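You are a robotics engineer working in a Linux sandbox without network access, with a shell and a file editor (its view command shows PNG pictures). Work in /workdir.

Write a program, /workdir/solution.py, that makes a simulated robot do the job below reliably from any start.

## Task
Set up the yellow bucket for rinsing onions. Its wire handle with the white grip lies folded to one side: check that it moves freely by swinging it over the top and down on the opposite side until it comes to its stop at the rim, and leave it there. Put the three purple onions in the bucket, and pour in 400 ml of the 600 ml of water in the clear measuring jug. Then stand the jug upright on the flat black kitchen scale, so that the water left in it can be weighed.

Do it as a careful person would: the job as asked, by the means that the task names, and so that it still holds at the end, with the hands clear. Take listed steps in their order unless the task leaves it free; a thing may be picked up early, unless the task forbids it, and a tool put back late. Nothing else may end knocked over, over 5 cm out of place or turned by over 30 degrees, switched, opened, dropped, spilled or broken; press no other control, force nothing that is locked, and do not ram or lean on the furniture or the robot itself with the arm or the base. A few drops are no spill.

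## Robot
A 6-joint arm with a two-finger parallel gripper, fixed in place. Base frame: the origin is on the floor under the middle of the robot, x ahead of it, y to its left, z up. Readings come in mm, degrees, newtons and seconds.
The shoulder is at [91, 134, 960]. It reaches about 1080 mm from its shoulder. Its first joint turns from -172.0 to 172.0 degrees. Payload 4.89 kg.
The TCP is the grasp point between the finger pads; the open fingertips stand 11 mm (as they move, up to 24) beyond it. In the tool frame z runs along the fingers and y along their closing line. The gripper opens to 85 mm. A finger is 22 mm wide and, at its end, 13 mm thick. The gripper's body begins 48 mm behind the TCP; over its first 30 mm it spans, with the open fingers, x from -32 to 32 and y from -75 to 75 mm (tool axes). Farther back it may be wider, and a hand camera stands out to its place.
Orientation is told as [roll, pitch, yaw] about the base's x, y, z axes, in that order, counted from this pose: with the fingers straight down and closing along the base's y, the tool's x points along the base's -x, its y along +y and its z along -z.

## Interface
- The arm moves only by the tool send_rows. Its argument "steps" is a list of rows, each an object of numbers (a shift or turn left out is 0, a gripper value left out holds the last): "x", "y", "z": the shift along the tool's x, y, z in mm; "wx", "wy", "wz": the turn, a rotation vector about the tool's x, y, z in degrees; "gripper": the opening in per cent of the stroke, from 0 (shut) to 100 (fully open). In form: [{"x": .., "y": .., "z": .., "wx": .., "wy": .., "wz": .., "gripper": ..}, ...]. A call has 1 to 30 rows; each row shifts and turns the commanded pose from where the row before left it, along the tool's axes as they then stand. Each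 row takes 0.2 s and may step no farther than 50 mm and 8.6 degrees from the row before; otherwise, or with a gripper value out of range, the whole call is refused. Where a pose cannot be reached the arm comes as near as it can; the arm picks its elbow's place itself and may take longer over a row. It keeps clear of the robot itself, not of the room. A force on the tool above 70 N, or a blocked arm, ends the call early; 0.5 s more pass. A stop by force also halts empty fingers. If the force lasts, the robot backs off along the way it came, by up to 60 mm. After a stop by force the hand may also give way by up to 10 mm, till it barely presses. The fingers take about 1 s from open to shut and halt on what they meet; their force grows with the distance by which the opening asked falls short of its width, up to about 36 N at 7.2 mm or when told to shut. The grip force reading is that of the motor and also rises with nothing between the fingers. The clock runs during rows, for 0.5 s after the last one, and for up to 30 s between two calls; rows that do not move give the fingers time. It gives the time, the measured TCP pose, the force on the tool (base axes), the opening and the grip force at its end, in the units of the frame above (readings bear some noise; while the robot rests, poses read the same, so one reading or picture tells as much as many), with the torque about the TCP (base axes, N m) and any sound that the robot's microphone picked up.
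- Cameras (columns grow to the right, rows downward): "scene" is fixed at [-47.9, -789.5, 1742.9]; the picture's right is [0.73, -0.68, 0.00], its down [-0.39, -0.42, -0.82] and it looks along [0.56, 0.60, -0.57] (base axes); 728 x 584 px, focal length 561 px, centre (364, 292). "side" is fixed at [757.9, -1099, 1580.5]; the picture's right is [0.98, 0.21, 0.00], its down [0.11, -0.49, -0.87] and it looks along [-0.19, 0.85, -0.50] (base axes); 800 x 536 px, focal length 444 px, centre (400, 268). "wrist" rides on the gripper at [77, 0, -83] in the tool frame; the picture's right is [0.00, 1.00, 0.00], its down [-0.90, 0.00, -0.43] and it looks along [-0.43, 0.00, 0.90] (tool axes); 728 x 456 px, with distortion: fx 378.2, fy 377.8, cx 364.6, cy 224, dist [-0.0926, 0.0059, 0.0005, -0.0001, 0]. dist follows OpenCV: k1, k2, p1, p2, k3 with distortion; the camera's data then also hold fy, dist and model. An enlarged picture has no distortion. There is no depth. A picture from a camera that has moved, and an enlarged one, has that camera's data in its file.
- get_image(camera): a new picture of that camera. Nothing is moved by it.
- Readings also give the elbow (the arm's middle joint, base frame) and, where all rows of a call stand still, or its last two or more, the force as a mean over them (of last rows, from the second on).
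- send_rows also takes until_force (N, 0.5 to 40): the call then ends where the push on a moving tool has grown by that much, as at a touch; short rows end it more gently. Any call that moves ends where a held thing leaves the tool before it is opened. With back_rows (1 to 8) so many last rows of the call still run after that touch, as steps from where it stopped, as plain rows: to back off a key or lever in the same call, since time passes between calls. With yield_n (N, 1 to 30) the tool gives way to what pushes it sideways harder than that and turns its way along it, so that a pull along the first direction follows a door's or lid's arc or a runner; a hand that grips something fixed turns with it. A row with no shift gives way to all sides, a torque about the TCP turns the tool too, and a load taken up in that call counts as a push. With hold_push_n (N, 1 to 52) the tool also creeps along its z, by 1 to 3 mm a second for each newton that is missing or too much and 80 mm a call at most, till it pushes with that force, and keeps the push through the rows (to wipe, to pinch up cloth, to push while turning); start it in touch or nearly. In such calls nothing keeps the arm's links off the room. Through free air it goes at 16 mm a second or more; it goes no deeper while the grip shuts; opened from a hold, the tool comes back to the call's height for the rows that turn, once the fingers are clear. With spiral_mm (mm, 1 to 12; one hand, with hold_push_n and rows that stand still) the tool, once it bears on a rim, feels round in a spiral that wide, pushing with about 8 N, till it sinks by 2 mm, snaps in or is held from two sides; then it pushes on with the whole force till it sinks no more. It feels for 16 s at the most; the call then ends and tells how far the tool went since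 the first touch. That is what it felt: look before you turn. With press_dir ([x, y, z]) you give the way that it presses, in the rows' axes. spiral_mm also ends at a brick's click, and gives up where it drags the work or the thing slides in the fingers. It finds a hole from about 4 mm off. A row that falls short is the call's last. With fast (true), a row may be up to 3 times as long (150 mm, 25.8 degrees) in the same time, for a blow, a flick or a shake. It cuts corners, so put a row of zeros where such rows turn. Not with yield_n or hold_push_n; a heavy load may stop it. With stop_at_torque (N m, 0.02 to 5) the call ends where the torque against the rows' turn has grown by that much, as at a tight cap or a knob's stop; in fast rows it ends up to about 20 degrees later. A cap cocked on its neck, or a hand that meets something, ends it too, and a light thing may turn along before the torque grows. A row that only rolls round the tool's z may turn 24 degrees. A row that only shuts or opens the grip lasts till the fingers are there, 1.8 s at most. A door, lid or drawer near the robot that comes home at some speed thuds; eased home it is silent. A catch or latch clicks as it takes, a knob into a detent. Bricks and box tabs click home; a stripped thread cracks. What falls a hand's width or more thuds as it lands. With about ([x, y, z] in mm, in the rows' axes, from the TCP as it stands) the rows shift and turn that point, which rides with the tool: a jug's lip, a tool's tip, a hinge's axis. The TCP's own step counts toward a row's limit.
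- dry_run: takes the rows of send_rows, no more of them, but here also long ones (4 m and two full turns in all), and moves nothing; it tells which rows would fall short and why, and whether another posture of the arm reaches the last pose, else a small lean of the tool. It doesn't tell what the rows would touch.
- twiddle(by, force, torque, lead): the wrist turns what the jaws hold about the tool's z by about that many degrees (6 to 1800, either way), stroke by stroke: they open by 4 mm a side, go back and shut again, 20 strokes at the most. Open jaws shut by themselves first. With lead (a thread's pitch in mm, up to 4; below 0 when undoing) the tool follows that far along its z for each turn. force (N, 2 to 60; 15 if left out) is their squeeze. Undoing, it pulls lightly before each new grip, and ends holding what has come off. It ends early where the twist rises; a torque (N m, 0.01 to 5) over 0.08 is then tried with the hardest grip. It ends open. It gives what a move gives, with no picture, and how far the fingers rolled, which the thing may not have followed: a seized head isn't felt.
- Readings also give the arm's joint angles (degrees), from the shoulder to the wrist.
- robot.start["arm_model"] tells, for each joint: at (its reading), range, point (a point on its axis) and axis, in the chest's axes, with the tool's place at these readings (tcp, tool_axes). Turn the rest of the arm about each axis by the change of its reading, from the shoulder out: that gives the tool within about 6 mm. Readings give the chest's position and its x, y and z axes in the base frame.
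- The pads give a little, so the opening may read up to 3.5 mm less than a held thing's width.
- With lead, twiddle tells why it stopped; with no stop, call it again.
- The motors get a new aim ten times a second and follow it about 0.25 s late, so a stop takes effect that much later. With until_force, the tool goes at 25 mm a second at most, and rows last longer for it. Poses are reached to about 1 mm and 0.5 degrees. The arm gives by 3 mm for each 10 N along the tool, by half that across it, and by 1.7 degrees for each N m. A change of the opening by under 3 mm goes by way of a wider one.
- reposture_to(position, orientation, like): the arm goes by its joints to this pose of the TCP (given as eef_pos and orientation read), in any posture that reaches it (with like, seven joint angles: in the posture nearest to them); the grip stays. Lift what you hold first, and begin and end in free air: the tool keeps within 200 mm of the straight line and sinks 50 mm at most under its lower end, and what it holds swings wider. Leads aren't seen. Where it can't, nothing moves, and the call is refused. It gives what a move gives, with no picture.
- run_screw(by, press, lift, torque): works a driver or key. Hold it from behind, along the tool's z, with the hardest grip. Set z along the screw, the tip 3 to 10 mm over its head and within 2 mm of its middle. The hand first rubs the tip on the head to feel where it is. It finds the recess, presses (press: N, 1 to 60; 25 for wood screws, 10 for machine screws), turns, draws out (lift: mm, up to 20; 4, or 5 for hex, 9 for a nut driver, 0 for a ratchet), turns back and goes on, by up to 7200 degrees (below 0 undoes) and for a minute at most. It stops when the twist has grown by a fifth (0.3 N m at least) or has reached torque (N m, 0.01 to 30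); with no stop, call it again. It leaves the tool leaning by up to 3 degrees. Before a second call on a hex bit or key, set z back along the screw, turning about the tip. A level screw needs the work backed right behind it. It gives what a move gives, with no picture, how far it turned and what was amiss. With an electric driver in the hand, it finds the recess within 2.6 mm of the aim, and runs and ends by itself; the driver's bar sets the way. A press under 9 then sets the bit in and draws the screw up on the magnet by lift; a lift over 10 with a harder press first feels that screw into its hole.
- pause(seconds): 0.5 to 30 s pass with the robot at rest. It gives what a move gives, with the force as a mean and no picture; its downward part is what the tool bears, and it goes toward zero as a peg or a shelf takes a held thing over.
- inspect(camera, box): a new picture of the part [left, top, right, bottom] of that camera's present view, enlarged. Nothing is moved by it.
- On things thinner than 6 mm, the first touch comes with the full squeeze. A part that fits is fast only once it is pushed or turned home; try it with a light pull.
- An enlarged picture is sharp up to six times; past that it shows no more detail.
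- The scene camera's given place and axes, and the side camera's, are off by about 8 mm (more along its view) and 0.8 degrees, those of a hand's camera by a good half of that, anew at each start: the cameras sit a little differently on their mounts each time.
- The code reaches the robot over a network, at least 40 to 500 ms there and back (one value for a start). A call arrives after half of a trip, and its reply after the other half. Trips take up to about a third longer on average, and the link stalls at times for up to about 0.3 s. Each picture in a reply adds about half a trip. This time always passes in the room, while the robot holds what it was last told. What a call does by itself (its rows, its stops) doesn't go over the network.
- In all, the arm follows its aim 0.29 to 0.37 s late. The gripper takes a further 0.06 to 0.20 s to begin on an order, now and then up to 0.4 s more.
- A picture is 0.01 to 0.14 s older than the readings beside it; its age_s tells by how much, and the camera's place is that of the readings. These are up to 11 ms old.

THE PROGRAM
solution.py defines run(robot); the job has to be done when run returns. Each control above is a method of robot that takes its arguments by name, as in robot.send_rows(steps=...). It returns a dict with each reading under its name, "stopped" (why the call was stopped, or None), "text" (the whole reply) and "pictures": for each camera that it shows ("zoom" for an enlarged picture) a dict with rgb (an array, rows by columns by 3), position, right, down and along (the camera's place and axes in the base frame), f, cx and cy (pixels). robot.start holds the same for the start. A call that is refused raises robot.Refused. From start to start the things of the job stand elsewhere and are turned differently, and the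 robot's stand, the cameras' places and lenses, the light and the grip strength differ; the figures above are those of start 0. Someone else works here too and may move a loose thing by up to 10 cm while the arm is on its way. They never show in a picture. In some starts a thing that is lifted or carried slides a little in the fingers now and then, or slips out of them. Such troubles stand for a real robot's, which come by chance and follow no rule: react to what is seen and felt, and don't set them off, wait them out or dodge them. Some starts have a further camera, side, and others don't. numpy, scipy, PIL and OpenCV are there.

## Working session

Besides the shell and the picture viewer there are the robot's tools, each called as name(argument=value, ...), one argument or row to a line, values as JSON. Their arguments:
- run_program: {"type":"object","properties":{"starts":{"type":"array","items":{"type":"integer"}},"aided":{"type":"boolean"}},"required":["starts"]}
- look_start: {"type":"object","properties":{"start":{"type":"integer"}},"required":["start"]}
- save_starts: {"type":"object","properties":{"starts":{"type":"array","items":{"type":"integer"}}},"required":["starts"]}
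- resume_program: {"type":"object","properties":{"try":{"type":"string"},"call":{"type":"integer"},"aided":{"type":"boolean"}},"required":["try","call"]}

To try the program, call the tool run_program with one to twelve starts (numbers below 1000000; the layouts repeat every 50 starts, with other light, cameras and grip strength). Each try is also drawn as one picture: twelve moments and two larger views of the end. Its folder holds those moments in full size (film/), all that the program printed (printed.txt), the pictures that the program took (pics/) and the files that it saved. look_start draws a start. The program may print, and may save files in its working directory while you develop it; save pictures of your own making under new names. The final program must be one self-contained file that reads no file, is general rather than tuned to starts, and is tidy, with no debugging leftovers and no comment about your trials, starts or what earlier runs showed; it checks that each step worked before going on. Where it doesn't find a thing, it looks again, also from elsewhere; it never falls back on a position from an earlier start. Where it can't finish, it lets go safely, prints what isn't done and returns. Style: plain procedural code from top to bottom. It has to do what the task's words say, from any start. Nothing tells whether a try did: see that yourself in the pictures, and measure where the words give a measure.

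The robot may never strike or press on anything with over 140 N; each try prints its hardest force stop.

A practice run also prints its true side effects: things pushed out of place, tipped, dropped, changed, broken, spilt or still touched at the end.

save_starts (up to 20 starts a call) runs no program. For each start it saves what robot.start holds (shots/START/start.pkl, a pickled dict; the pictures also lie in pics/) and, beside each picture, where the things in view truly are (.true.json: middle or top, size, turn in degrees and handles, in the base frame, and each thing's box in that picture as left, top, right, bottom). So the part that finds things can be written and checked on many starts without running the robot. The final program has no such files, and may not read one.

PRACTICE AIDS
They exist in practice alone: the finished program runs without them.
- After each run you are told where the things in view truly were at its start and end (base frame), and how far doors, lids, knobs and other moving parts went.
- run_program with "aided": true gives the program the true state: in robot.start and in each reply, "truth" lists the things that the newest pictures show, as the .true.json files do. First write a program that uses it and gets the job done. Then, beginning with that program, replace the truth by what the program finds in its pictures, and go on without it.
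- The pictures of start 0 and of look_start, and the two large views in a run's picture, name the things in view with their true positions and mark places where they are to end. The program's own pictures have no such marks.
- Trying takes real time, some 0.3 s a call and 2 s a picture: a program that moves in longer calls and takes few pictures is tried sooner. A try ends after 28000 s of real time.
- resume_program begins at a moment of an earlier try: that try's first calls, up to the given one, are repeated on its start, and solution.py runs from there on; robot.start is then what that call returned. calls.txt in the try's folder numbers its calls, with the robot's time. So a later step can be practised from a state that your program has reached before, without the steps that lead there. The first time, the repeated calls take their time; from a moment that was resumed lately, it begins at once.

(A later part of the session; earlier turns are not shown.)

```bash
cd /workdir; ls; ls src dev runs; wc -l src/*; cat src/10_head.py src/20_arm.py
```

```text
dev
m.png
m0.png
m1.png
mont.py
pics
runs
shots
solution.py
src
start0
summ.py
summ2.py
dev:
aided1.py
aided2.py
aided3.py
aided4.py
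cal5.npy
calib_all.py
core0.py
io_.py
kin.py
lib.py
logwrap.py
mv.py
overlay.py
planswing.py
probe1.py
rimfit.py
showlog.py
slice.py
sol.py
test_see.py
truthdata.py
vis0.py

runs:
004_start0
005_start7
006_start7
007_start4
007_start7
008_start0
009_start44
010_start44
011_start44
012_start6
013_start0
013_start12
013_start38
013_start41
013_start44
013_start46
014_start0
014_start46
015_start38
016_start38
017_start0
017_start36
017_start41
017_start44
017_start46
018_start0
018_start41
018_start44
018_start46
018_start7
019_start7
020_start0
020_start12
020_start31
020_start41
020_start44
020_start7

src:
10_head.py
20_arm.py
30_camera.py
35_bench.py
40_things.py
50_steps.py
60_steps.py
   59 src/10_head.py
  276 src/20_arm.py
   95 src/30_camera.py
   86 src/35_bench.py
  209 src/40_things.py
   68 src/50_steps.py
  109 src/60_steps.py
  902 total
"""Set up the bucket for rinsing onions: swing its handle over, put the onions in,
pour 400 ml from the jug and stand the jug on the scale.

Lengths are in mm, angles in degrees, forces in newtons, places in the base frame.
A pose is (position, axes), with the tool's x, y and z as the columns of axes.
All that is known about the robot and the bench is kept in one dict, s.
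"""
import itertools

import cv2
import numpy as np
from scipy.optimize import least_squares
from scipy.spatial import cKDTree
from scipy.spatial.transform import Rotation

UP = np.array([0.0, 0.0, 1.0])

# The arm and its hand.
BASE = np.array([60.0, 0.0, 960.0])
UPPER_ARM, FOREARM, WRIST_SIDE, WRIST_LINK, HAND = 425.0, 392.0, 134.0, 100.0, 242.1
JOINT_RANGE = np.array([[-165, 165], [-90, 107], [12, 158], [-60, 267], [15, 165], [-171, 171]])
FINGERS_DOWN = np.diag([-1.0, 1.0, -1.0])
OPEN = 85.0
CAMERA_PLACE = np.array([77.0, 0.0, -83.0])

# The part of the bench that the arm can work on.
BENCH_MIDDLE, BENCH_HALF = np.array([730.0, -150.0]), np.array([360.0, 560.0])

# The bucket, measured from the middle of its foot.
BUCKET_HEIGHT, BUCKET_FOOT, BUCKET_RIM = 266.0, 100.0, 138.0
BUCKET_OUTLINE = np.array([(3, 103), (60, 109), (120, 116), (180, 123), (248, 138), (264, 138)], float)
SPOUT_JUT, SPOUT_SPREAD = 8.0, 14.0
HINGE_HEIGHT, GRIP_PLACE, GRIP_RADIUS = 246.0, np.array([146.0, 239.0]), 9.0

# The way of the fingertip that carries the handle's wire: its angle from upright, its distance
# from the middle of the hinge, the fingers' opening, and the lean that they should have.
SWING = np.array([(52, 160, 85, 36), (76, 157, 85, 44), (104, 157, 85, 44), (104, 137, 85, 44),
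                  (90, 134, 85, 44), (76, 136, 85, 44), (56, 137, 85, 44), (36, 137, 56, 38),
                  (20, 135, 30, 30), (4, 127, 18, 16), (-12, 127, 18, 0), (-38, 127, 18, -18),
                  (-56, 133, 56, -31), (-76, 143, 85, -44), (-90, 141, 85, -44), (-102, 143, 85, -44),
                  (-102, 158, 85, -44), (-76, 160, 85, -44), (-52, 162, 85, -36)], float)
BESIDE, UNDER, LIFTED, OVER, DOWN, CLEAR = 2, 3, 6, 11, 15, 18

# The jug, measured from the middle of its foot.
JUG_HEIGHT, JUG_FOOT, JUG_RIM, JUG_LIP = 146.0, 52.0, 60.0, 71.0
JUG_RING, JUG_WATER_HEIGHT = 43.5, 72.0
JUG_BAR, JUG_BAR_WIDTH, JUG_HOLD_HEIGHT = 95.0, 22.0, 99.0

# The scale; its pan lies off its middle, away from the display.
SCALE_HALF, SCALE_HEIGHT, PAN_OFFSET = np.array([100.0, 80.0]), 19.0, 18.0

ONIONS, ONION_RADIUS = 3, 30.0
POUR_ML = 400.0
ENTRY_TILT = 34.0
ML_PER_NEWTON = 1000.0 / 9.81


class Unfinished(Exception):
    """The job cannot be carried on; the message says why."""


# ---------------------------------------------------------------- geometry of the arm

def unit(v):
    return np.asarray(v, float) / np.linalg.norm(v)


def heading(angle):
    return np.array([np.cos(np.radians(angle)), np.sin(np.radians(angle)), 0.0])


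def bearing(v):
    return float(np.degrees(np.arctan2(v[1], v[0])))


def wrapped(angle):
    return (angle + 180.0) % 360.0 - 180.0


def flat_distance(a, b):
    return float(np.hypot(a[0] - b[0], a[1] - b[1]))


def about_x(angle):
    c, n = np.cos(np.radians(angle)), np.sin(np.radians(angle))
    return np.array([[1, 0, 0], [0, c, -n], [0, n, c]])


def about_y(angle):
    c, n = np.cos(np.radians(angle)), np.sin(np.radians(angle))
    return np.array([[c, 0, n], [0, 1, 0], [-n, 0, c]])


def about_z(angle):
    c, n = np.cos(np.radians(angle)), np.sin(np.radians(angle))
    return np.array([[c, -n, 0], [n, c, 0], [0, 0, 1]])


def turn_between(axes, other):
    """The rotation vector, in degrees and in the first axes, that leads to the other."""
    return np.degrees(Rotation.from_matrix(axes.T @ other).as_rotvec())


def hand_axes(facing, lean=0.0):
    """Fingers down, leaning towards the bearing `facing`, the way that the camera looks."""
    return about_z(facing) @ about_y(-lean) @ FINGERS_DOWN


def forward(q):
    """The tool's pose and the corners of the arm at the joint angles q."""
    turn = about_z(q[0])
    side = turn[:, 1]
    shoulder = BASE + 138.0 * side
    elbow = shoulder + UPPER_ARM * (turn @ about_y(q[1]))[:, 2]
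    inner_elbow = elbow - 131.0 * side
    wrist = inner_elbow + FOREARM * (turn @ about_y(q[1] + q[2]))[:, 2]
    outer_wrist = wrist + 127.0 * side
    link = turn @ about_y(q[1] + q[2] - q[3])
    root = outer_wrist + WRIST_LINK * link[:, 0]
    axes = link @ about_x(90.0 - q[4]) @ about_z(-q[5]) @ FINGERS_DOWN
    corners = np.array([shoulder, elbow, inner_elbow, wrist, outer_wrist, root])
    return root + HAND * axes[:, 2], axes, corners


def inverse(position, axes):
    """The joint angles for a pose, elbow up, or None where it is not well within reach."""
    root = position - HAND * axes[:, 2] - BASE
    away = np.hypot(root[0], root[1])
    if away < 2 * WRIST_SIDE:
        return None
    first = bearing(root) - np.degrees(np.arcsin(WRIST_SIDE / away))
    hand = about_z(-first) @ axes @ FINGERS_DOWN
    pitch = np.degrees(np.arctan2(hand[0, 2], hand[2, 2]))
    sway = -np.degrees(np.arcsin(np.clip(hand[1, 2], -1, 1)))
    roll = -bearing((about_y(pitch) @ about_x(sway)).T @ hand[:, 0])
    x, _, z = about_z(-first) @ root - WRIST_LINK * about_y(pitch)[:, 0]
    cosine = (x * x + z * z - UPPER_ARM ** 2 - FOREARM ** 2) / (2 * UPPER_ARM * FOREARM)
    if abs(cosine) > 1:
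        return None
    bend = np.arccos(cosine)
    lift = np.arctan2(x, z) - np.arctan2(FOREARM * np.sin(bend), UPPER_ARM + FOREARM * cosine)
    lift, bend = np.degrees([lift, bend])
    q = np.array([first, lift, bend, lift + bend - pitch, 90.0 - sway, roll])
    return q if np.all((q > JOINT_RANGE[:, 0]) & (q < JOINT_RANGE[:, 1])) else None


def joint_path(poses):
    """The joint angles along poses, or None if the arm cannot run through them in one go."""
    path = []
    for pose in poses:
        q = inverse(pose[0], pose[1])
        if q is None or (path and abs(q[5] - path[-1][5]) > 120):
            return None
        path.append(q)


# ---------------------------------------------------------------- room around the arm

def hand_balls(opening, pads):
    """Balls (x, y, z, radius) in the tool frame that stand for the hand and its camera."""
    balls = [(0, 0, z, 40) for z in (-200, -160, -125, -88)]
    balls += [(82, 0, -96, 23), (55, 0, -114, 12), (-43, 0, -86, 17), (-43, 0, -110, 17)]
    for side in (-1, 1):
        pad = opening / 2 + 7
        balls += [(x, side * pad, z, 8) for x in (-5, 5) for z in (8, -4, -16) if pads]
        balls += [(0, side * (pad + 8), -40, 20), (0, side * (pad / 2 + 32), -62, 20),
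                  (0, side * 56, -85, 20)]
    return np.array(balls, float)


def body_balls(q, opening, pads):
    """Middles and radii of the balls that stand for the whole arm at the joint angles q."""
    position, axes, corners = forward(q)
    links = ((0, 1, 7, 62), (1, 2, 3, 64), (2, 3, 8, 50), (3, 4, 4, 48), (4, 5, 4, 48))
    middles = [np.linspace(corners[a], corners[b], count) for a, b, count, _ in links]
    radii = [np.full(count, radius) for _, _, count, radius in links]
    hand = hand_balls(opening, pads)
    return np.vstack(middles + [position + hand[:, :3] @ axes.T]), np.concatenate(radii + [hand[:, 3]])


def gap_to_bucket(points, bucket):
    """How far points are from the bucket's wall, its rim and the folded handle."""
    local = points - bucket['foot']
    section = np.stack([np.hypot(local[:, 0], local[:, 1]), local[:, 2]], 1)
    foot, top = np.array([BUCKET_FOOT - 3, 0]), np.array([BUCKET_RIM - 8, BUCKET_HEIGHT - 3])
    along = np.clip((section - foot) @ (top - foot) / np.sum((top - foot) ** 2), 0, 1)
    wall = np.linalg.norm(section - foot - along[:, None] * (top - foot), axis=1) - 3
    rim = np.linalg.norm(section - [BUCKET_RIM, BUCKET_HEIGHT - 16], axis=1) - 16
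    return np.minimum(wall, rim)


def gap_to_post(points, foot, radius, height):
    """How far points are from an upright cylinder."""
    local = points - foot
    out, above = np.hypot(local[:, 0], local[:, 1]) - radius, local[:, 2] - height
    return np.hypot(np.maximum(out, 0), np.maximum(above, 0)) + np.minimum(np.maximum(out, above), 0)


def clearance(s, q, opening=OPEN, ignore=None, pads=True):
    """The least gap between the arm, with what it holds, and the things on the bench."""
    middles, radii = body_balls(q, opening, pads)
    if s['held'] is not None:
        position, axes, _ = forward(q)
        middles = np.vstack([middles, position + s['held'][:, :3] @ axes.T])
        radii = np.concatenate([radii, s['held'][:, 3]])
    gaps = [np.full(len(radii), 200.0)]
    if s['bucket']:
        gaps.append(gap_to_bucket(middles, s['bucket']))
    if s['jug'] and s['jug'] is not ignore:
        foot, facing = s['jug']['foot'], s['jug']['facing']
        if facing is None:
            gaps.append(gap_to_post(middles, foot, JUG_BAR + 8, JUG_HEIGHT))
        else:
            for out, radius in ((0, JUG_RIM), (JUG_BAR - 14, 24), (20 - JUG_LIP, 20)):
                gaps.append(gap_to_post(middles, foot + out * heading(facing), radius, JUG_HEIGHT))
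    for onion in s['onions']:
        if onion is not ignore:
            gaps.append(np.linalg.norm(middles - onion, axis=1) - ONION_RADIUS - 4)
    if s['clutter'] is not None:
        gaps.append(s['clutter'].query(middles, distance_upper_bound=200)[0])
    return float(np.min(np.array(gaps) - radii))


# ---------------------------------------------------------------- moving

def measured_pose(s):
    reading = s['reading']
    turn = Rotation.from_euler('xyz', reading['orientation'], degrees=True).as_matrix()
    return np.array(reading['eef_pos'], float), turn @ FINGERS_DOWN


def measured_joints(s):
    return np.delete(np.array(s['reading']['joint angles'], float), 2)


def finger_gap(s):
    return s['reading']['gripper_width']


def follow(s, poses, **options):
    """Run through poses, one row each; a third entry is the opening. False if cut short."""
    position, axes = measured_pose(s)
    for first in range(0, len(poses), 30):
        rows = []
        for pose in poses[first:first + 30]:
            step = np.concatenate([axes.T @ (pose[0] - position), turn_between(axes, pose[1])])
            rows.append(dict(zip(('x', 'y', 'z', 'wx', 'wy', 'wz'), step.tolist())))
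            if len(pose) > 2:
                rows[-1]['gripper'] = float(np.clip(100.0 * pose[2] / OPEN, 0, 100))
            position, axes = pose[:2]
        s['reading'] = s['robot'].send_rows(steps=rows, **options)
        if s['reading']['stopped'] or np.linalg.norm(measured_pose(s)[0] - position) > 12:
            return False
    return True


def paced(pose_at, step, turn):
    """Rows along pose_at(0..1) that set off and end softly, each within step and turn."""
    shares = np.linspace(0, 1, 41)
    poses = [pose_at(share) for share in shares]
    lengths = [max(np.linalg.norm(b[0] - a[0]) / step, np.linalg.norm(turn_between(a[1], b[1])) / turn, 1e-6)
               for a, b in zip(poses, poses[1:])]
    done = np.concatenate([[0], np.cumsum(lengths)])
    for count in itertools.count(1):
        speeds = np.minimum(1, np.minimum(np.arange(1, count + 1), np.arange(count, 0, -1)) / 3)
        if speeds.sum() >= done[-1]:
            marks = np.cumsum(speeds) / speeds.sum() * done[-1]
            return [pose_at(share) for share in np.interp(marks, done, shares)]


def straight(start, end):
    """The straight way between two poses, as a function of the share that is covered."""
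    turn = np.radians(turn_between(start[1], end[1]))
    return lambda share: (start[0] + share * (end[0] - start[0]),
                          start[1] @ Rotation.from_rotvec(share * turn).as_matrix())


def move(s, position, axes=None, step=30.0, turn=6.0, **options):
    """Go straight to a pose. False if cut short."""
    start = measured_pose(s)
    end = (position, start[1] if axes is None else axes)
    return follow(s, paced(straight(start, end), step, turn), **options)


def set_fingers(s, opening):
    follow(s, [(*measured_pose(s), opening)])


def rest(s, seconds):
    """Stand still and give the mean force on the tool."""
    s['reading'] = s['robot'].pause(seconds=seconds)
    return np.array(s['reading']['mean force'])


def raised(s, q, height):
    """Joint angles with the fingers down at a height over the bench, above q or nearer in."""
    position = forward(q)[0]
    out = heading(bearing(position - BASE))
    for pull in range(0, 400, 20):
        place = np.array([position[0], position[1], s['bench'] + height]) - pull * out
        above = inverse(place, hand_axes(q[0]))
        if above is not None:
            return np.append(above[:5], q[5])
    return q


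def travel(s, position, axes, step=44.0, turn=7.5):
    """Go to a pose by the joints, over the top of what is in the way. False if cut short."""
    start, end = measured_joints(s), inverse(position, axes)
    if end is None:
        raise Unfinished('a place that the hand has to go to is out of reach')
    routes = [[start, end]]
    for height in (250, 340, 420):
        first, last = raised(s, start, height), raised(s, end, height)
        routes += [[start, last, end], [start, first, end], [start, first, last, end]]
    wanted = min(30.0, clearance(s, start) - 2, clearance(s, end) - 2)
    lowest = min(measured_pose(s)[0][2], position[2]) - 10
    best, best_gap = None, -np.inf
    for route in routes:
        samples = np.vstack([np.linspace(a, b, 4 + int(np.abs(b - a) @ [1, 1, 0.7, 0.4, 0.4, 0.2]))
                             for a, b in zip(route, route[1:])])
        if min(forward(q)[0][2] for q in samples) < lowest:
            continue
        gap = min(clearance(s, q) for q in samples)
        if gap > best_gap:
            best, best_gap = route, gap
        if gap >= wanted:
            break
    if best_gap < min(0.0, wanted):
        raise Unfinished('there is no free way for the arm')
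    poses = []
    for a, b in zip(best, best[1:]):
        poses += paced(lambda share: forward(a + share * (b - a))[:2], step, turn)
    return follow(s, poses[:-1] + [(position, axes)])
```

```bash
cd /workdir; cat src/30_camera.py src/35_bench.py src/40_things.py
```

```text
# ---------------------------------------------------------------- the hand's camera

def mounted(picture, mount):
    """A picture with its camera's pose corrected by the mount's shift and turn."""
    axes = np.stack([picture['right'], picture['down'], picture['along']], 1)
    return {'raw': picture, 'rgb': picture['rgb'],
            'place': picture['position'] + axes @ mount[:3],
            'axes': axes @ Rotation.from_rotvec(np.radians(mount[3:6])).as_matrix(),
            'focal': np.array([picture['f'], picture.get('fy', picture['f'])]),
            'centre': np.array([picture['cx'], picture['cy']]) - 0.5,
            'dist': picture.get('dist', np.zeros(5))}


def distorted(view, xy):
    k1, k2, p1, p2, k3 = view['dist']
    x, y = xy[:, 0], xy[:, 1]
    r2 = x * x + y * y
    scale = 1 + r2 * (k1 + r2 * (k2 + r2 * k3))
    return np.stack([x * scale + 2 * p1 * x * y + p2 * (r2 + 2 * x * x),
                     y * scale + 2 * p2 * x * y + p1 * (r2 + 2 * y * y)], 1)


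def project(view, points):
    """The pixels of points; those behind the camera or far to its side land off the picture."""
    local = (np.reshape(points, (-1, 3)) - view['place']) @ view['axes']
    xy = local[:, :2] / np.maximum(local[:, 2:], 1e-3)
    beside = np.hypot(xy[:, 0], xy[:, 1]) > 1.5
    xy[beside] = 0
    pixels = view['centre'] + view['focal'] * distorted(view, xy)
    pixels[beside] = -1000
    return pixels.reshape(np.shape(points)[:-1] + (2,))


def in_sight(view, points):
    """Which points the picture shows, clear of its edges and of the open fingers."""
    pixels = project(view, points)
    inside = np.all((pixels > 2) & (pixels < np.array(view['rgb'].shape[1::-1]) - 3), axis=-1)
    x, y = np.moveaxis((pixels - view['centre']) / view['focal'], -1, 0)
    return inside & ((y < 0.16) | (np.abs(x) < 0.3))


def rays(view, pixels):
    seen = (np.reshape(pixels, (-1, 2)) - view['centre']) / view['focal']
    xy = seen.copy()
    for _ in range(10):
        xy += seen - distorted(view, xy)
    directions = np.column_stack([xy, np.ones(len(xy))]) @ view['axes'].T
    return directions / np.linalg.norm(directions, axis=1, keepdims=True)


def on_level(view, pixels, height):
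    """Where the rays of pixels meet the level plane at a height."""
    directions = rays(view, pixels)
    return view['place'] + directions * (height - view['place'][2]) / np.minimum(directions[:, 2:], -1e-3)


def sample(image, pixels, outside=0.0):
    """The image's values at pixels, given as an array of rows by columns by 2."""
    maps = np.asarray(pixels, np.float32)
    return cv2.remap(image, maps[..., 0], maps[..., 1], cv2.INTER_LINEAR, borderValue=(outside,) * 4)


def look(s, target=None, size=None):
    """A picture from the hand, or an enlarged one of what lies within `size` of a target."""
    rest(s, 0.5)
    if target is None:
        return mounted(s['robot'].get_image(camera='wrist')['pictures']['wrist'], s['mount'])
    position, axes = measured_pose(s)
    view = dict(s['lens'], place=position + axes @ CAMERA_PLACE, axes=axes @ s['lens']['axes'])
    rows, columns = view['rgb'].shape[:2]
    half = min(size * view['focal'][0] / np.linalg.norm(target - view['place']), rows / 2)
    half = np.array([half * columns / rows, half])
    middle = np.clip(project(view, target), half, [columns, rows] - half)
    box = np.concatenate([middle - half, middle + half]).round().astype(int).tolist()
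    return mounted(s['robot'].inspect(camera='wrist', box=box)['pictures']['zoom'], s['mount'])


def viewpoint(target, facing, slant, distance):
    """The pose whose camera sees a target, clear of the fingers, on a line `slant` from plumb."""
    axes = hand_axes(facing, slant - 16.0)
    sight = about_z(facing) @ about_y(-slant) @ -UP
    return target - distance * sight - axes @ CAMERA_PLACE, axes


def go_to_view(s, target, facing, slant, distance):
    """Go to the free viewpoint that is most like the one asked for. False if there is none."""
    changes = itertools.product((0, 20, -20, 45, -45), (0, 10, 20, 30), (1, 0.88, 1.15, 0.76))
    for turn, more, scale in sorted(changes, key=lambda c: abs(c[0]) / 2 + c[1] + 80 * abs(c[2] - 1)):
        pose = viewpoint(target, facing + turn, slant + more, distance * scale)
        q = inverse(*pose)
        if q is not None and clearance(s, q) > 35:
            return travel(s, *pose)
    return False


# ---------------------------------------------------------------- the bench

def level_grid(middle, half, step, height):
    """Points of a level square, as an array of rows (along y) by columns (along x) by 3."""
    x, y = np.meshgrid(*(np.arange(m - h, m + h + 1e-6, step) for m, h in zip(middle[:2], half)))
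    return np.dstack([x, y, np.full(x.shape, height)])


def tints(rgb, wood):
    """How much redder, and how much yellower, than the bench's wood each pixel is."""
    logs = np.log(np.asarray(rgb, np.float32) + 4) - np.log(wood + 4).astype(np.float32)
    return logs[..., 0] - logs[..., 1], logs[..., 1] - logs[..., 2]


def is_wood(rgb, wood):
    red, yellow = tints(rgb, wood)
    return (red > -0.045) & (red < 0.16) & (yellow > -0.06) & (yellow < 0.2) & (rgb[..., 1] > 0.45 * wood[1])


def wood_colour(views):
    """The commonest bright, warm colour; it is the white balance for all that follows."""
    pixels = np.vstack([view['rgb'][:280:4, ::4].reshape(-1, 3) for view in views]).astype(float) + 1
    warmth = np.log(pixels[:, 0] / pixels[:, 2])
    return np.median(pixels[(pixels[:, 1] > 110) & (warmth > 0.12) & (warmth < 0.7)], axis=0)


def grain(view, points, wood):
    """The wood's grain as the view shows it at points of a grid, and where wood is shown."""
    rgb = sample(view['rgb'], project(view, points))
    shade = np.log(rgb.sum(axis=2, dtype=np.float32) + 10)
    shown = is_wood(cv2.blur(rgb, (5, 5)), wood).astype(np.uint8)
    shown = cv2.morphologyEx(shown, cv2.MORPH_CLOSE, np.ones((13, 13)))
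    return cv2.GaussianBlur(shade, (0, 0), 1.2) - cv2.GaussianBlur(shade, (0, 0), 6), shown


def peak_offset(before, top, after):
    return 0.5 * (before - after) / (before + after - 2 * top - 1e-9)


def grain_matches(views, wood, height, reach):
    """Rows (view, other view, pixel, other pixel) for patches of grain that two views share."""
    points, half = level_grid(BENCH_MIDDLE, BENCH_HALF, 1.0, height), 16
    grains = [grain(view, points, wood) for view in views]
    edge, matches = half + reach + 1, []
    for i, j in itertools.combinations(range(len(views)), 2):
        shared = cv2.erode(grains[i][1] & grains[j][1], np.ones((45, 45)))
        shared[:edge] = shared[-edge:] = shared[:, :edge] = shared[:, -edge:] = 0
        corners = cv2.goodFeaturesToTrack(grains[i][0], 60, 0.005, 22, mask=shared, blockSize=11)
        for u, v in [] if corners is None else corners[:, 0].astype(int):
            patch = grains[i][0][v - half:v + half + 1, u - half:u + half + 1]
            area = grains[j][0][v - edge + 1:v + edge, u - edge + 1:u + edge]
            scores = cv2.matchTemplate(area, patch, cv2.TM_CCOEFF_NORMED)
            _, top, _, (a, b) = cv2.minMaxLoc(scores)
            if top > 0.75 and 0 < a < 2 * reach and 0 < b < 2 * reach:
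                shift = [a - reach + peak_offset(*scores[b, a - 1:a + 2]),
                         b - reach + peak_offset(*scores[b - 1:b + 2, a]), 0]
                matches.append([i, j, *project(views[i], points[v, u]), *project(views[j], points[v, u] + shift)])
    return np.array(matches).reshape(-1, 6)


def calibrate(s, views):
    """Find the bench's height and how the camera sits on its mount. False if too little is seen."""
    s['wood'] = wood_colour(views)
    pictures = [view['raw'] for view in views]
    guess = np.append(np.zeros(6), BASE[2] - 60)

    def misses(values, matches):
        ends = np.zeros((2, len(matches), 3))
        for number, picture in enumerate(pictures):
            view = mounted(picture, values[:6])
            for end in (0, 1):
                rows = matches[:, end] == number
                ends[end, rows] = on_level(view, matches[rows, 2 + 2 * end:4 + 2 * end], values[6])
        return np.append((ends[0] - ends[1])[:, :2], (values - guess) / [5, 5, 5, 0.5, 0.5, 0.5, 20])

    values = guess
    for reach in (30, 6):
        matches = grain_matches([mounted(p, values[:6]) for p in pictures], s['wood'], values[6], reach)
        if len(matches) < 25:
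            return False
        for spread in (5, 0.5):
            values = least_squares(misses, values, loss='cauchy', f_scale=spread, args=(matches,)).x
    s['mount'], s['bench'] = values[:6], values[6]
    return np.median(np.abs(misses(values, matches))) < 0.8


# ---------------------------------------------------------------- seeing the bucket

def outline_rays(s, views):
    """Origins and directions of the rays along the outlines of large yellow patches."""
    origins, directions = [np.zeros((0, 3))], [np.zeros((0, 3))]
    for view in views:
        rgb = cv2.GaussianBlur(view['rgb'].astype(np.float32), (0, 0), 0.8)
        red, yellow = tints(rgb, s['wood'])
        strong = rgb[..., 1] - rgb[..., 2] * s['wood'][1] / s['wood'][2] > 22
        mask = cv2.morphologyEx(((yellow > 0.26) & (red < 0.4) & strong).astype(np.uint8),
                                cv2.MORPH_OPEN, np.ones((3, 3)))
        for contour in cv2.findContours(mask, cv2.RETR_EXTERNAL, cv2.CHAIN_APPROX_NONE)[0]:
            pixels = contour[::3, 0].astype(float)
            pixels = pixels[np.all((pixels > 1) & (pixels < np.array(mask.shape[::-1]) - 2), axis=1)]
            if cv2.contourArea(contour) > 5000:
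                directions.append(rays(view, pixels))
                origins.append(np.tile(view['place'], (len(pixels), 1)))
    return np.vstack(origins), np.vstack(directions)


def outline_misses(s, outline, middle, spout=None):
    """By how much each ray passes outside a bucket that stands at a place."""
    origins, directions = outline
    heights, radii = BUCKET_OUTLINE.T
    lengths = (s['bench'] + heights[:, None] - origins[:, 2]) / np.minimum(directions[:, 2], -1e-3)
    x, y = (origins[:, i] + lengths * directions[:, i] - middle[i] for i in (0, 1))
    misses = np.hypot(x, y) - radii[:, None]
    if spout is not None:
        aside = wrapped(np.degrees(np.arctan2(y[-1], x[-1])) - spout)
        misses[-1] -= SPOUT_JUT * np.exp(-(aside / SPOUT_SPREAD) ** 2)
    return misses.min(axis=0) * np.abs(directions[:, 2])


def see_bucket(s, views, spout=None):
    """The bucket's foot and the bearing of its spout, if that is given or in sight; else None."""
    outline = outline_rays(s, views)
    if len(outline[0]) < 80:
        return None, None

    def fit(misses, spread):
        return np.sum(np.exp(-0.5 * (misses / spread) ** 2))

    sparse = tuple(part[::len(part) // 80] for part in outline)
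    places = level_grid(BENCH_MIDDLE, BENCH_HALF, 18.0, 0).reshape(-1, 3)[:, :2]
    middle = max(places, key=lambda place: fit(outline_misses(s, sparse, place), 9))
    for spread in (6, 1):
        middle = least_squares(lambda m: outline_misses(s, outline, m, spout), middle,
                               loss='cauchy', f_scale=spread).x
    plain = fit(outline_misses(s, outline, middle), 1.5)
    if plain < max(60, 0.3 * len(outline[0])):
        return None, None
    if spout is None:
        best = max(range(0, 360, 3), key=lambda angle: fit(outline_misses(s, outline, middle, angle), 1.5))
        if fit(outline_misses(s, outline, middle, best), 1.5) > plain + 8:
            *middle, spout = least_squares(lambda v: outline_misses(s, outline, v[:2], v[2]), [*middle, best],
                                           loss='cauchy', f_scale=1).x
    return np.append(middle, s['bench']), spout


def grip_middle(bucket, facing):
    return bucket['foot'] + GRIP_PLACE[0] * heading(facing) + GRIP_PLACE[1] * UP


def see_grip(s, view, facing):
    """Whether the white grip lies at the rim, on the side of the bucket with a given bearing."""
    middle, hinge = grip_middle(s['bucket'], facing), heading(facing + 90)
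    across = unit(np.cross(hinge, view['place'] - middle))
    across *= np.sign(across @ (heading(facing) - UP))
    along, out = np.meshgrid(np.arange(-36, 37, 3.0), np.arange(-8, 26, 1.0))
    points = middle + along[..., None] * hinge + out[..., None] * across
    rgb = sample(view['rgb'], project(view, points))
    red, yellow = tints(rgb, s['wood'])
    white = (np.abs(red + 0.06) < 0.08) & (yellow < -0.05) & (yellow > -0.3) & (rgb[..., 1] > 0.5 * s['wood'][1])
    shares = white.mean(axis=1)
    return max(shares[row - 3:row].min() - shares[row + 6:row + 10].mean() for row in range(10, 23)) > 0.45


# ---------------------------------------------------------------- seeing the onions

def see_onions(s, view, step=1.5):
    """The middles of the purple onions that lie at the height of the bench."""
    points = level_grid(BENCH_MIDDLE, BENCH_HALF, step, s['bench'] + ONION_RADIUS)
    red, yellow = tints(cv2.GaussianBlur(view['rgb'], (0, 0), 1.0), s['wood'])
    purple = ((red > 0.2) & (red < 1.05) & (yellow < -0.2 - 0.1 * red)).astype(np.float32)
    mask = (sample(purple, project(view, points)) > 0.5).astype(np.uint8)
    contours = cv2.findContours(cv2.morphologyEx(mask, cv2.MORPH_CLOSE, np.ones((5, 5))),
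                                cv2.RETR_CCOMP, cv2.CHAIN_APPROX_SIMPLE)[0]
    for contour in contours:
        if cv2.contourArea(contour) * step ** 2 < 200:
            cv2.drawContours(mask, [contour], 0, 1, cv2.FILLED)
    mask = cv2.morphologyEx(mask, cv2.MORPH_CLOSE, np.ones((5, 5)))
    depth, onions = cv2.distanceTransform(mask, cv2.DIST_L2, 5) * step, []
    while depth.max() > 0.65 * ONION_RADIUS:
        radius, peak = depth.max(), points[np.unravel_index(depth.argmax(), depth.shape)]
        away = np.linalg.norm(points - peak, axis=2)
        if radius < 1.25 * ONION_RADIUS:
            onions.append(points[(away < radius + 8) & (depth > radius / 2)].mean(axis=0))
        depth[away < (1.5 if radius < 1.25 * ONION_RADIUS else 2.5) * radius] = 0
    return onions


# ---------------------------------------------------------------- seeing the jug

def disc_kernel(inner, outer, step):
    offsets = np.arange(-np.ceil(outer / step), np.ceil(outer / step) + 1) * step
    away = np.hypot(*np.meshgrid(offsets, offsets))
    kernel = np.clip(np.minimum(away - inner, outer - away) / step + 0.5, 0, 1).astype(np.float32)
    return kernel / kernel.sum()


def see_jug(s, views, middle=BENCH_MIDDLE, half=BENCH_HALF, step=1.5):
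    """The foot of the jug, known by the dark ring in its bottom and the grey water above; or None."""
    floor = level_grid(middle, half, step, s['bench'] + 3)
    surface = floor + (JUG_WATER_HEIGHT - 3) * UP
    rings, seen = np.zeros(floor.shape[:2]), np.full(floor.shape[:2], 0.01)
    for view in views:
        shade = np.log(sample(view['rgb'], project(view, floor)).sum(axis=2, dtype=np.float32) + 10)
        lines = np.clip(cv2.GaussianBlur(shade, (0, 0), 3 / step) - shade, -0.06, 0.06)
        ring = cv2.filter2D(lines, -1, disc_kernel(JUG_RING - 1, JUG_RING + 1, step))
        rgb = sample(view['rgb'], project(view, surface))
        grey = (sum(tints(rgb, s['wood'])) < -0.05) & (rgb[..., 1] > 0.4 * s['wood'][1])
        water = cv2.filter2D(grey.astype(np.float32), -1, disc_kernel(-step, JUG_FOOT - 4, step))
        shown = in_sight(view, floor) & in_sight(view, surface)
        rings += shown * ring * water ** 2
        seen += shown
    scores = rings / np.sqrt(seen)
    return floor[np.unravel_index(scores.argmax(), scores.shape)] - 3 * UP if scores.max() > 0.018 else None


def handle_scores(s, view, foot):
    """For each whole bearing, how much the view looks as if the jug's handle stuck out there.

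    The clear plastic shows as a bar that is greyer than wood, and lighter than dark things.
    """
    rgb = cv2.GaussianBlur(view['rgb'].astype(np.float32), (0, 0), 1.5)
    outs, tangents = (np.array([heading(angle + turn) for angle in range(360)]) for turn in (0, 90))
    line = foot + np.arange(66, 99, 2)[:, None, None] * outs + (JUG_HEIGHT - 14) * UP
    strips = np.array([sample(rgb, project(view, line + aside * tangents)) for aside in (-16, -6, 0, 6, 16)])
    shown = in_sight(view, line - 16 * tangents) & in_sight(view, line + 16 * tangents)
    greyness, lightness = -sum(tints(strips, s['wood'])), np.log(strips[..., 1] + 4)
    dark = np.all(strips[[0, 4], ..., 1] < 0.55 * s['wood'][1], axis=0)
    marks = np.where(dark, lightness / 2.5, greyness)
    contrast = np.minimum(marks[1:3].mean(axis=0) - marks[0], marks[2:4].mean(axis=0) - marks[4])
    return np.mean(shown * np.clip(contrast, -0.02, 0.06), axis=0)


def best_bearing(scores):
    """The bearing at which the scores peak, or None if no peak stands out."""
    aside = wrapped(np.arange(360) - scores.argmax())
    if scores.max() < max(0.015, 2 * scores[np.abs(aside) > 20].max()):
        return None
    weights = np.maximum(scores - scores.max() / 2, 0) * (np.abs(aside) < 12)
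    return float(wrapped(scores.argmax() + np.average(aside, weights=weights)))


# ---------------------------------------------------------------- seeing the scale

def oblong_kernel(half, angle, step):
    offsets = np.arange(-np.ceil(155 / step), np.ceil(155 / step) + 1) * step
    x, y = np.meshgrid(offsets, offsets)
    along, across = (np.abs(x * way[0] + y * way[1]) for way in (heading(angle), heading(angle + 90)))
    return np.clip(np.minimum(half[0] - along, half[1] - across) / step + 0.5, 0, 1).astype(np.float32)


def see_scale(s, views, middle=BENCH_MIDDLE, half=BENCH_HALF + 150, step=4.0):
    """The middle of the scale's pan, or None. The scale is a black oblong with wood around it."""
    points = level_grid(middle, half, step, s['bench'] + SCALE_HEIGHT)
    wood, darkest = np.zeros(points.shape[:2], np.float32), np.full(points.shape[:2], np.inf)
    for view in views:
        rgb, shown = sample(cv2.blur(view['rgb'], (3, 3)), project(view, points)), in_sight(view, points)
        wood = np.maximum(wood, shown & (sum(tints(rgb, s['wood'])) > -0.08) & (rgb[..., 0] > 0.5 * s['wood'][0]))
        darkest = np.where(shown, np.minimum(darkest, rgb.max(axis=2) / s['wood'].max()), darkest)
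    black, best = ((darkest < 0.45) & (wood == 0)).astype(np.float32), (0.0, None, None)
    for angle in range(0, 180, 5):
        body = oblong_kernel(SCALE_HALF, angle, step)
        border = oblong_kernel(SCALE_HALF + 14, angle, step) - body
        scores = (cv2.filter2D(black - 3 * wood, -1, body / body.sum(), borderType=cv2.BORDER_CONSTANT)
                  + cv2.filter2D(wood - black, -1, border / border.sum(), borderType=cv2.BORDER_CONSTANT))
        if scores.max() > best[0]:
            best = (scores.max(), points[np.unravel_index(scores.argmax(), scores.shape)], heading(angle))
    score, centre, way = best
    if score < 0.9:
        return None
    along, across = (points - centre) @ way, (points - centre) @ np.cross(UP, way)
    lit = np.isfinite(darkest) & (darkest > 0.55) & (np.abs(across) < 45) & (np.abs(np.abs(along) - 72) < 16)
    return centre - PAN_OFFSET * np.sign(np.sum(np.sign(along[lit]))) * way


# ---------------------------------------------------------------- seeing what else stands there

def see_clutter(s, views, step=12.0):
    """Points that fill what else stands on the bench: the room through which no view shows wood."""
    floor = level_grid(BENCH_MIDDLE, BENCH_HALF + [40, 150], step, s['bench'])
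    points = floor + np.arange(4, 290, step)[:, None, None, None] * UP
    free, seen = np.zeros(points.shape[:3], bool), np.zeros(points.shape[:3], int)
    for view in views:
        wood = cv2.erode(is_wood(cv2.blur(view['rgb'], (5, 5)), s['wood']).astype(np.float32), np.ones((3, 3)))
        stack = points.reshape(-1, floor.shape[1], 3)
        free |= (sample(wood, project(view, stack)) > 0.5).reshape(free.shape)
        seen += in_sight(view, points)
    top = np.zeros(floor.shape[:2], np.uint8)
    cv2.fillConvexPoly(top, cv2.convexHull(cv2.findNonZero(free[0].astype(np.uint8))), 1)
    filled = np.logical_and.accumulate(~free & (seen > 0), axis=0) & (cv2.erode(top, np.ones((3, 3))) > 0)
    known = [(s['bucket']['foot'], BUCKET_RIM + 50), (s['jug']['foot'], JUG_BAR + 15)]
    for place, radius in known + [(onion, ONION_RADIUS + 14) for onion in s['onions']]:
        filled &= np.linalg.norm((floor - place)[..., :2], axis=2) > radius
    return cKDTree(points[filled]) if filled.any() else None
```

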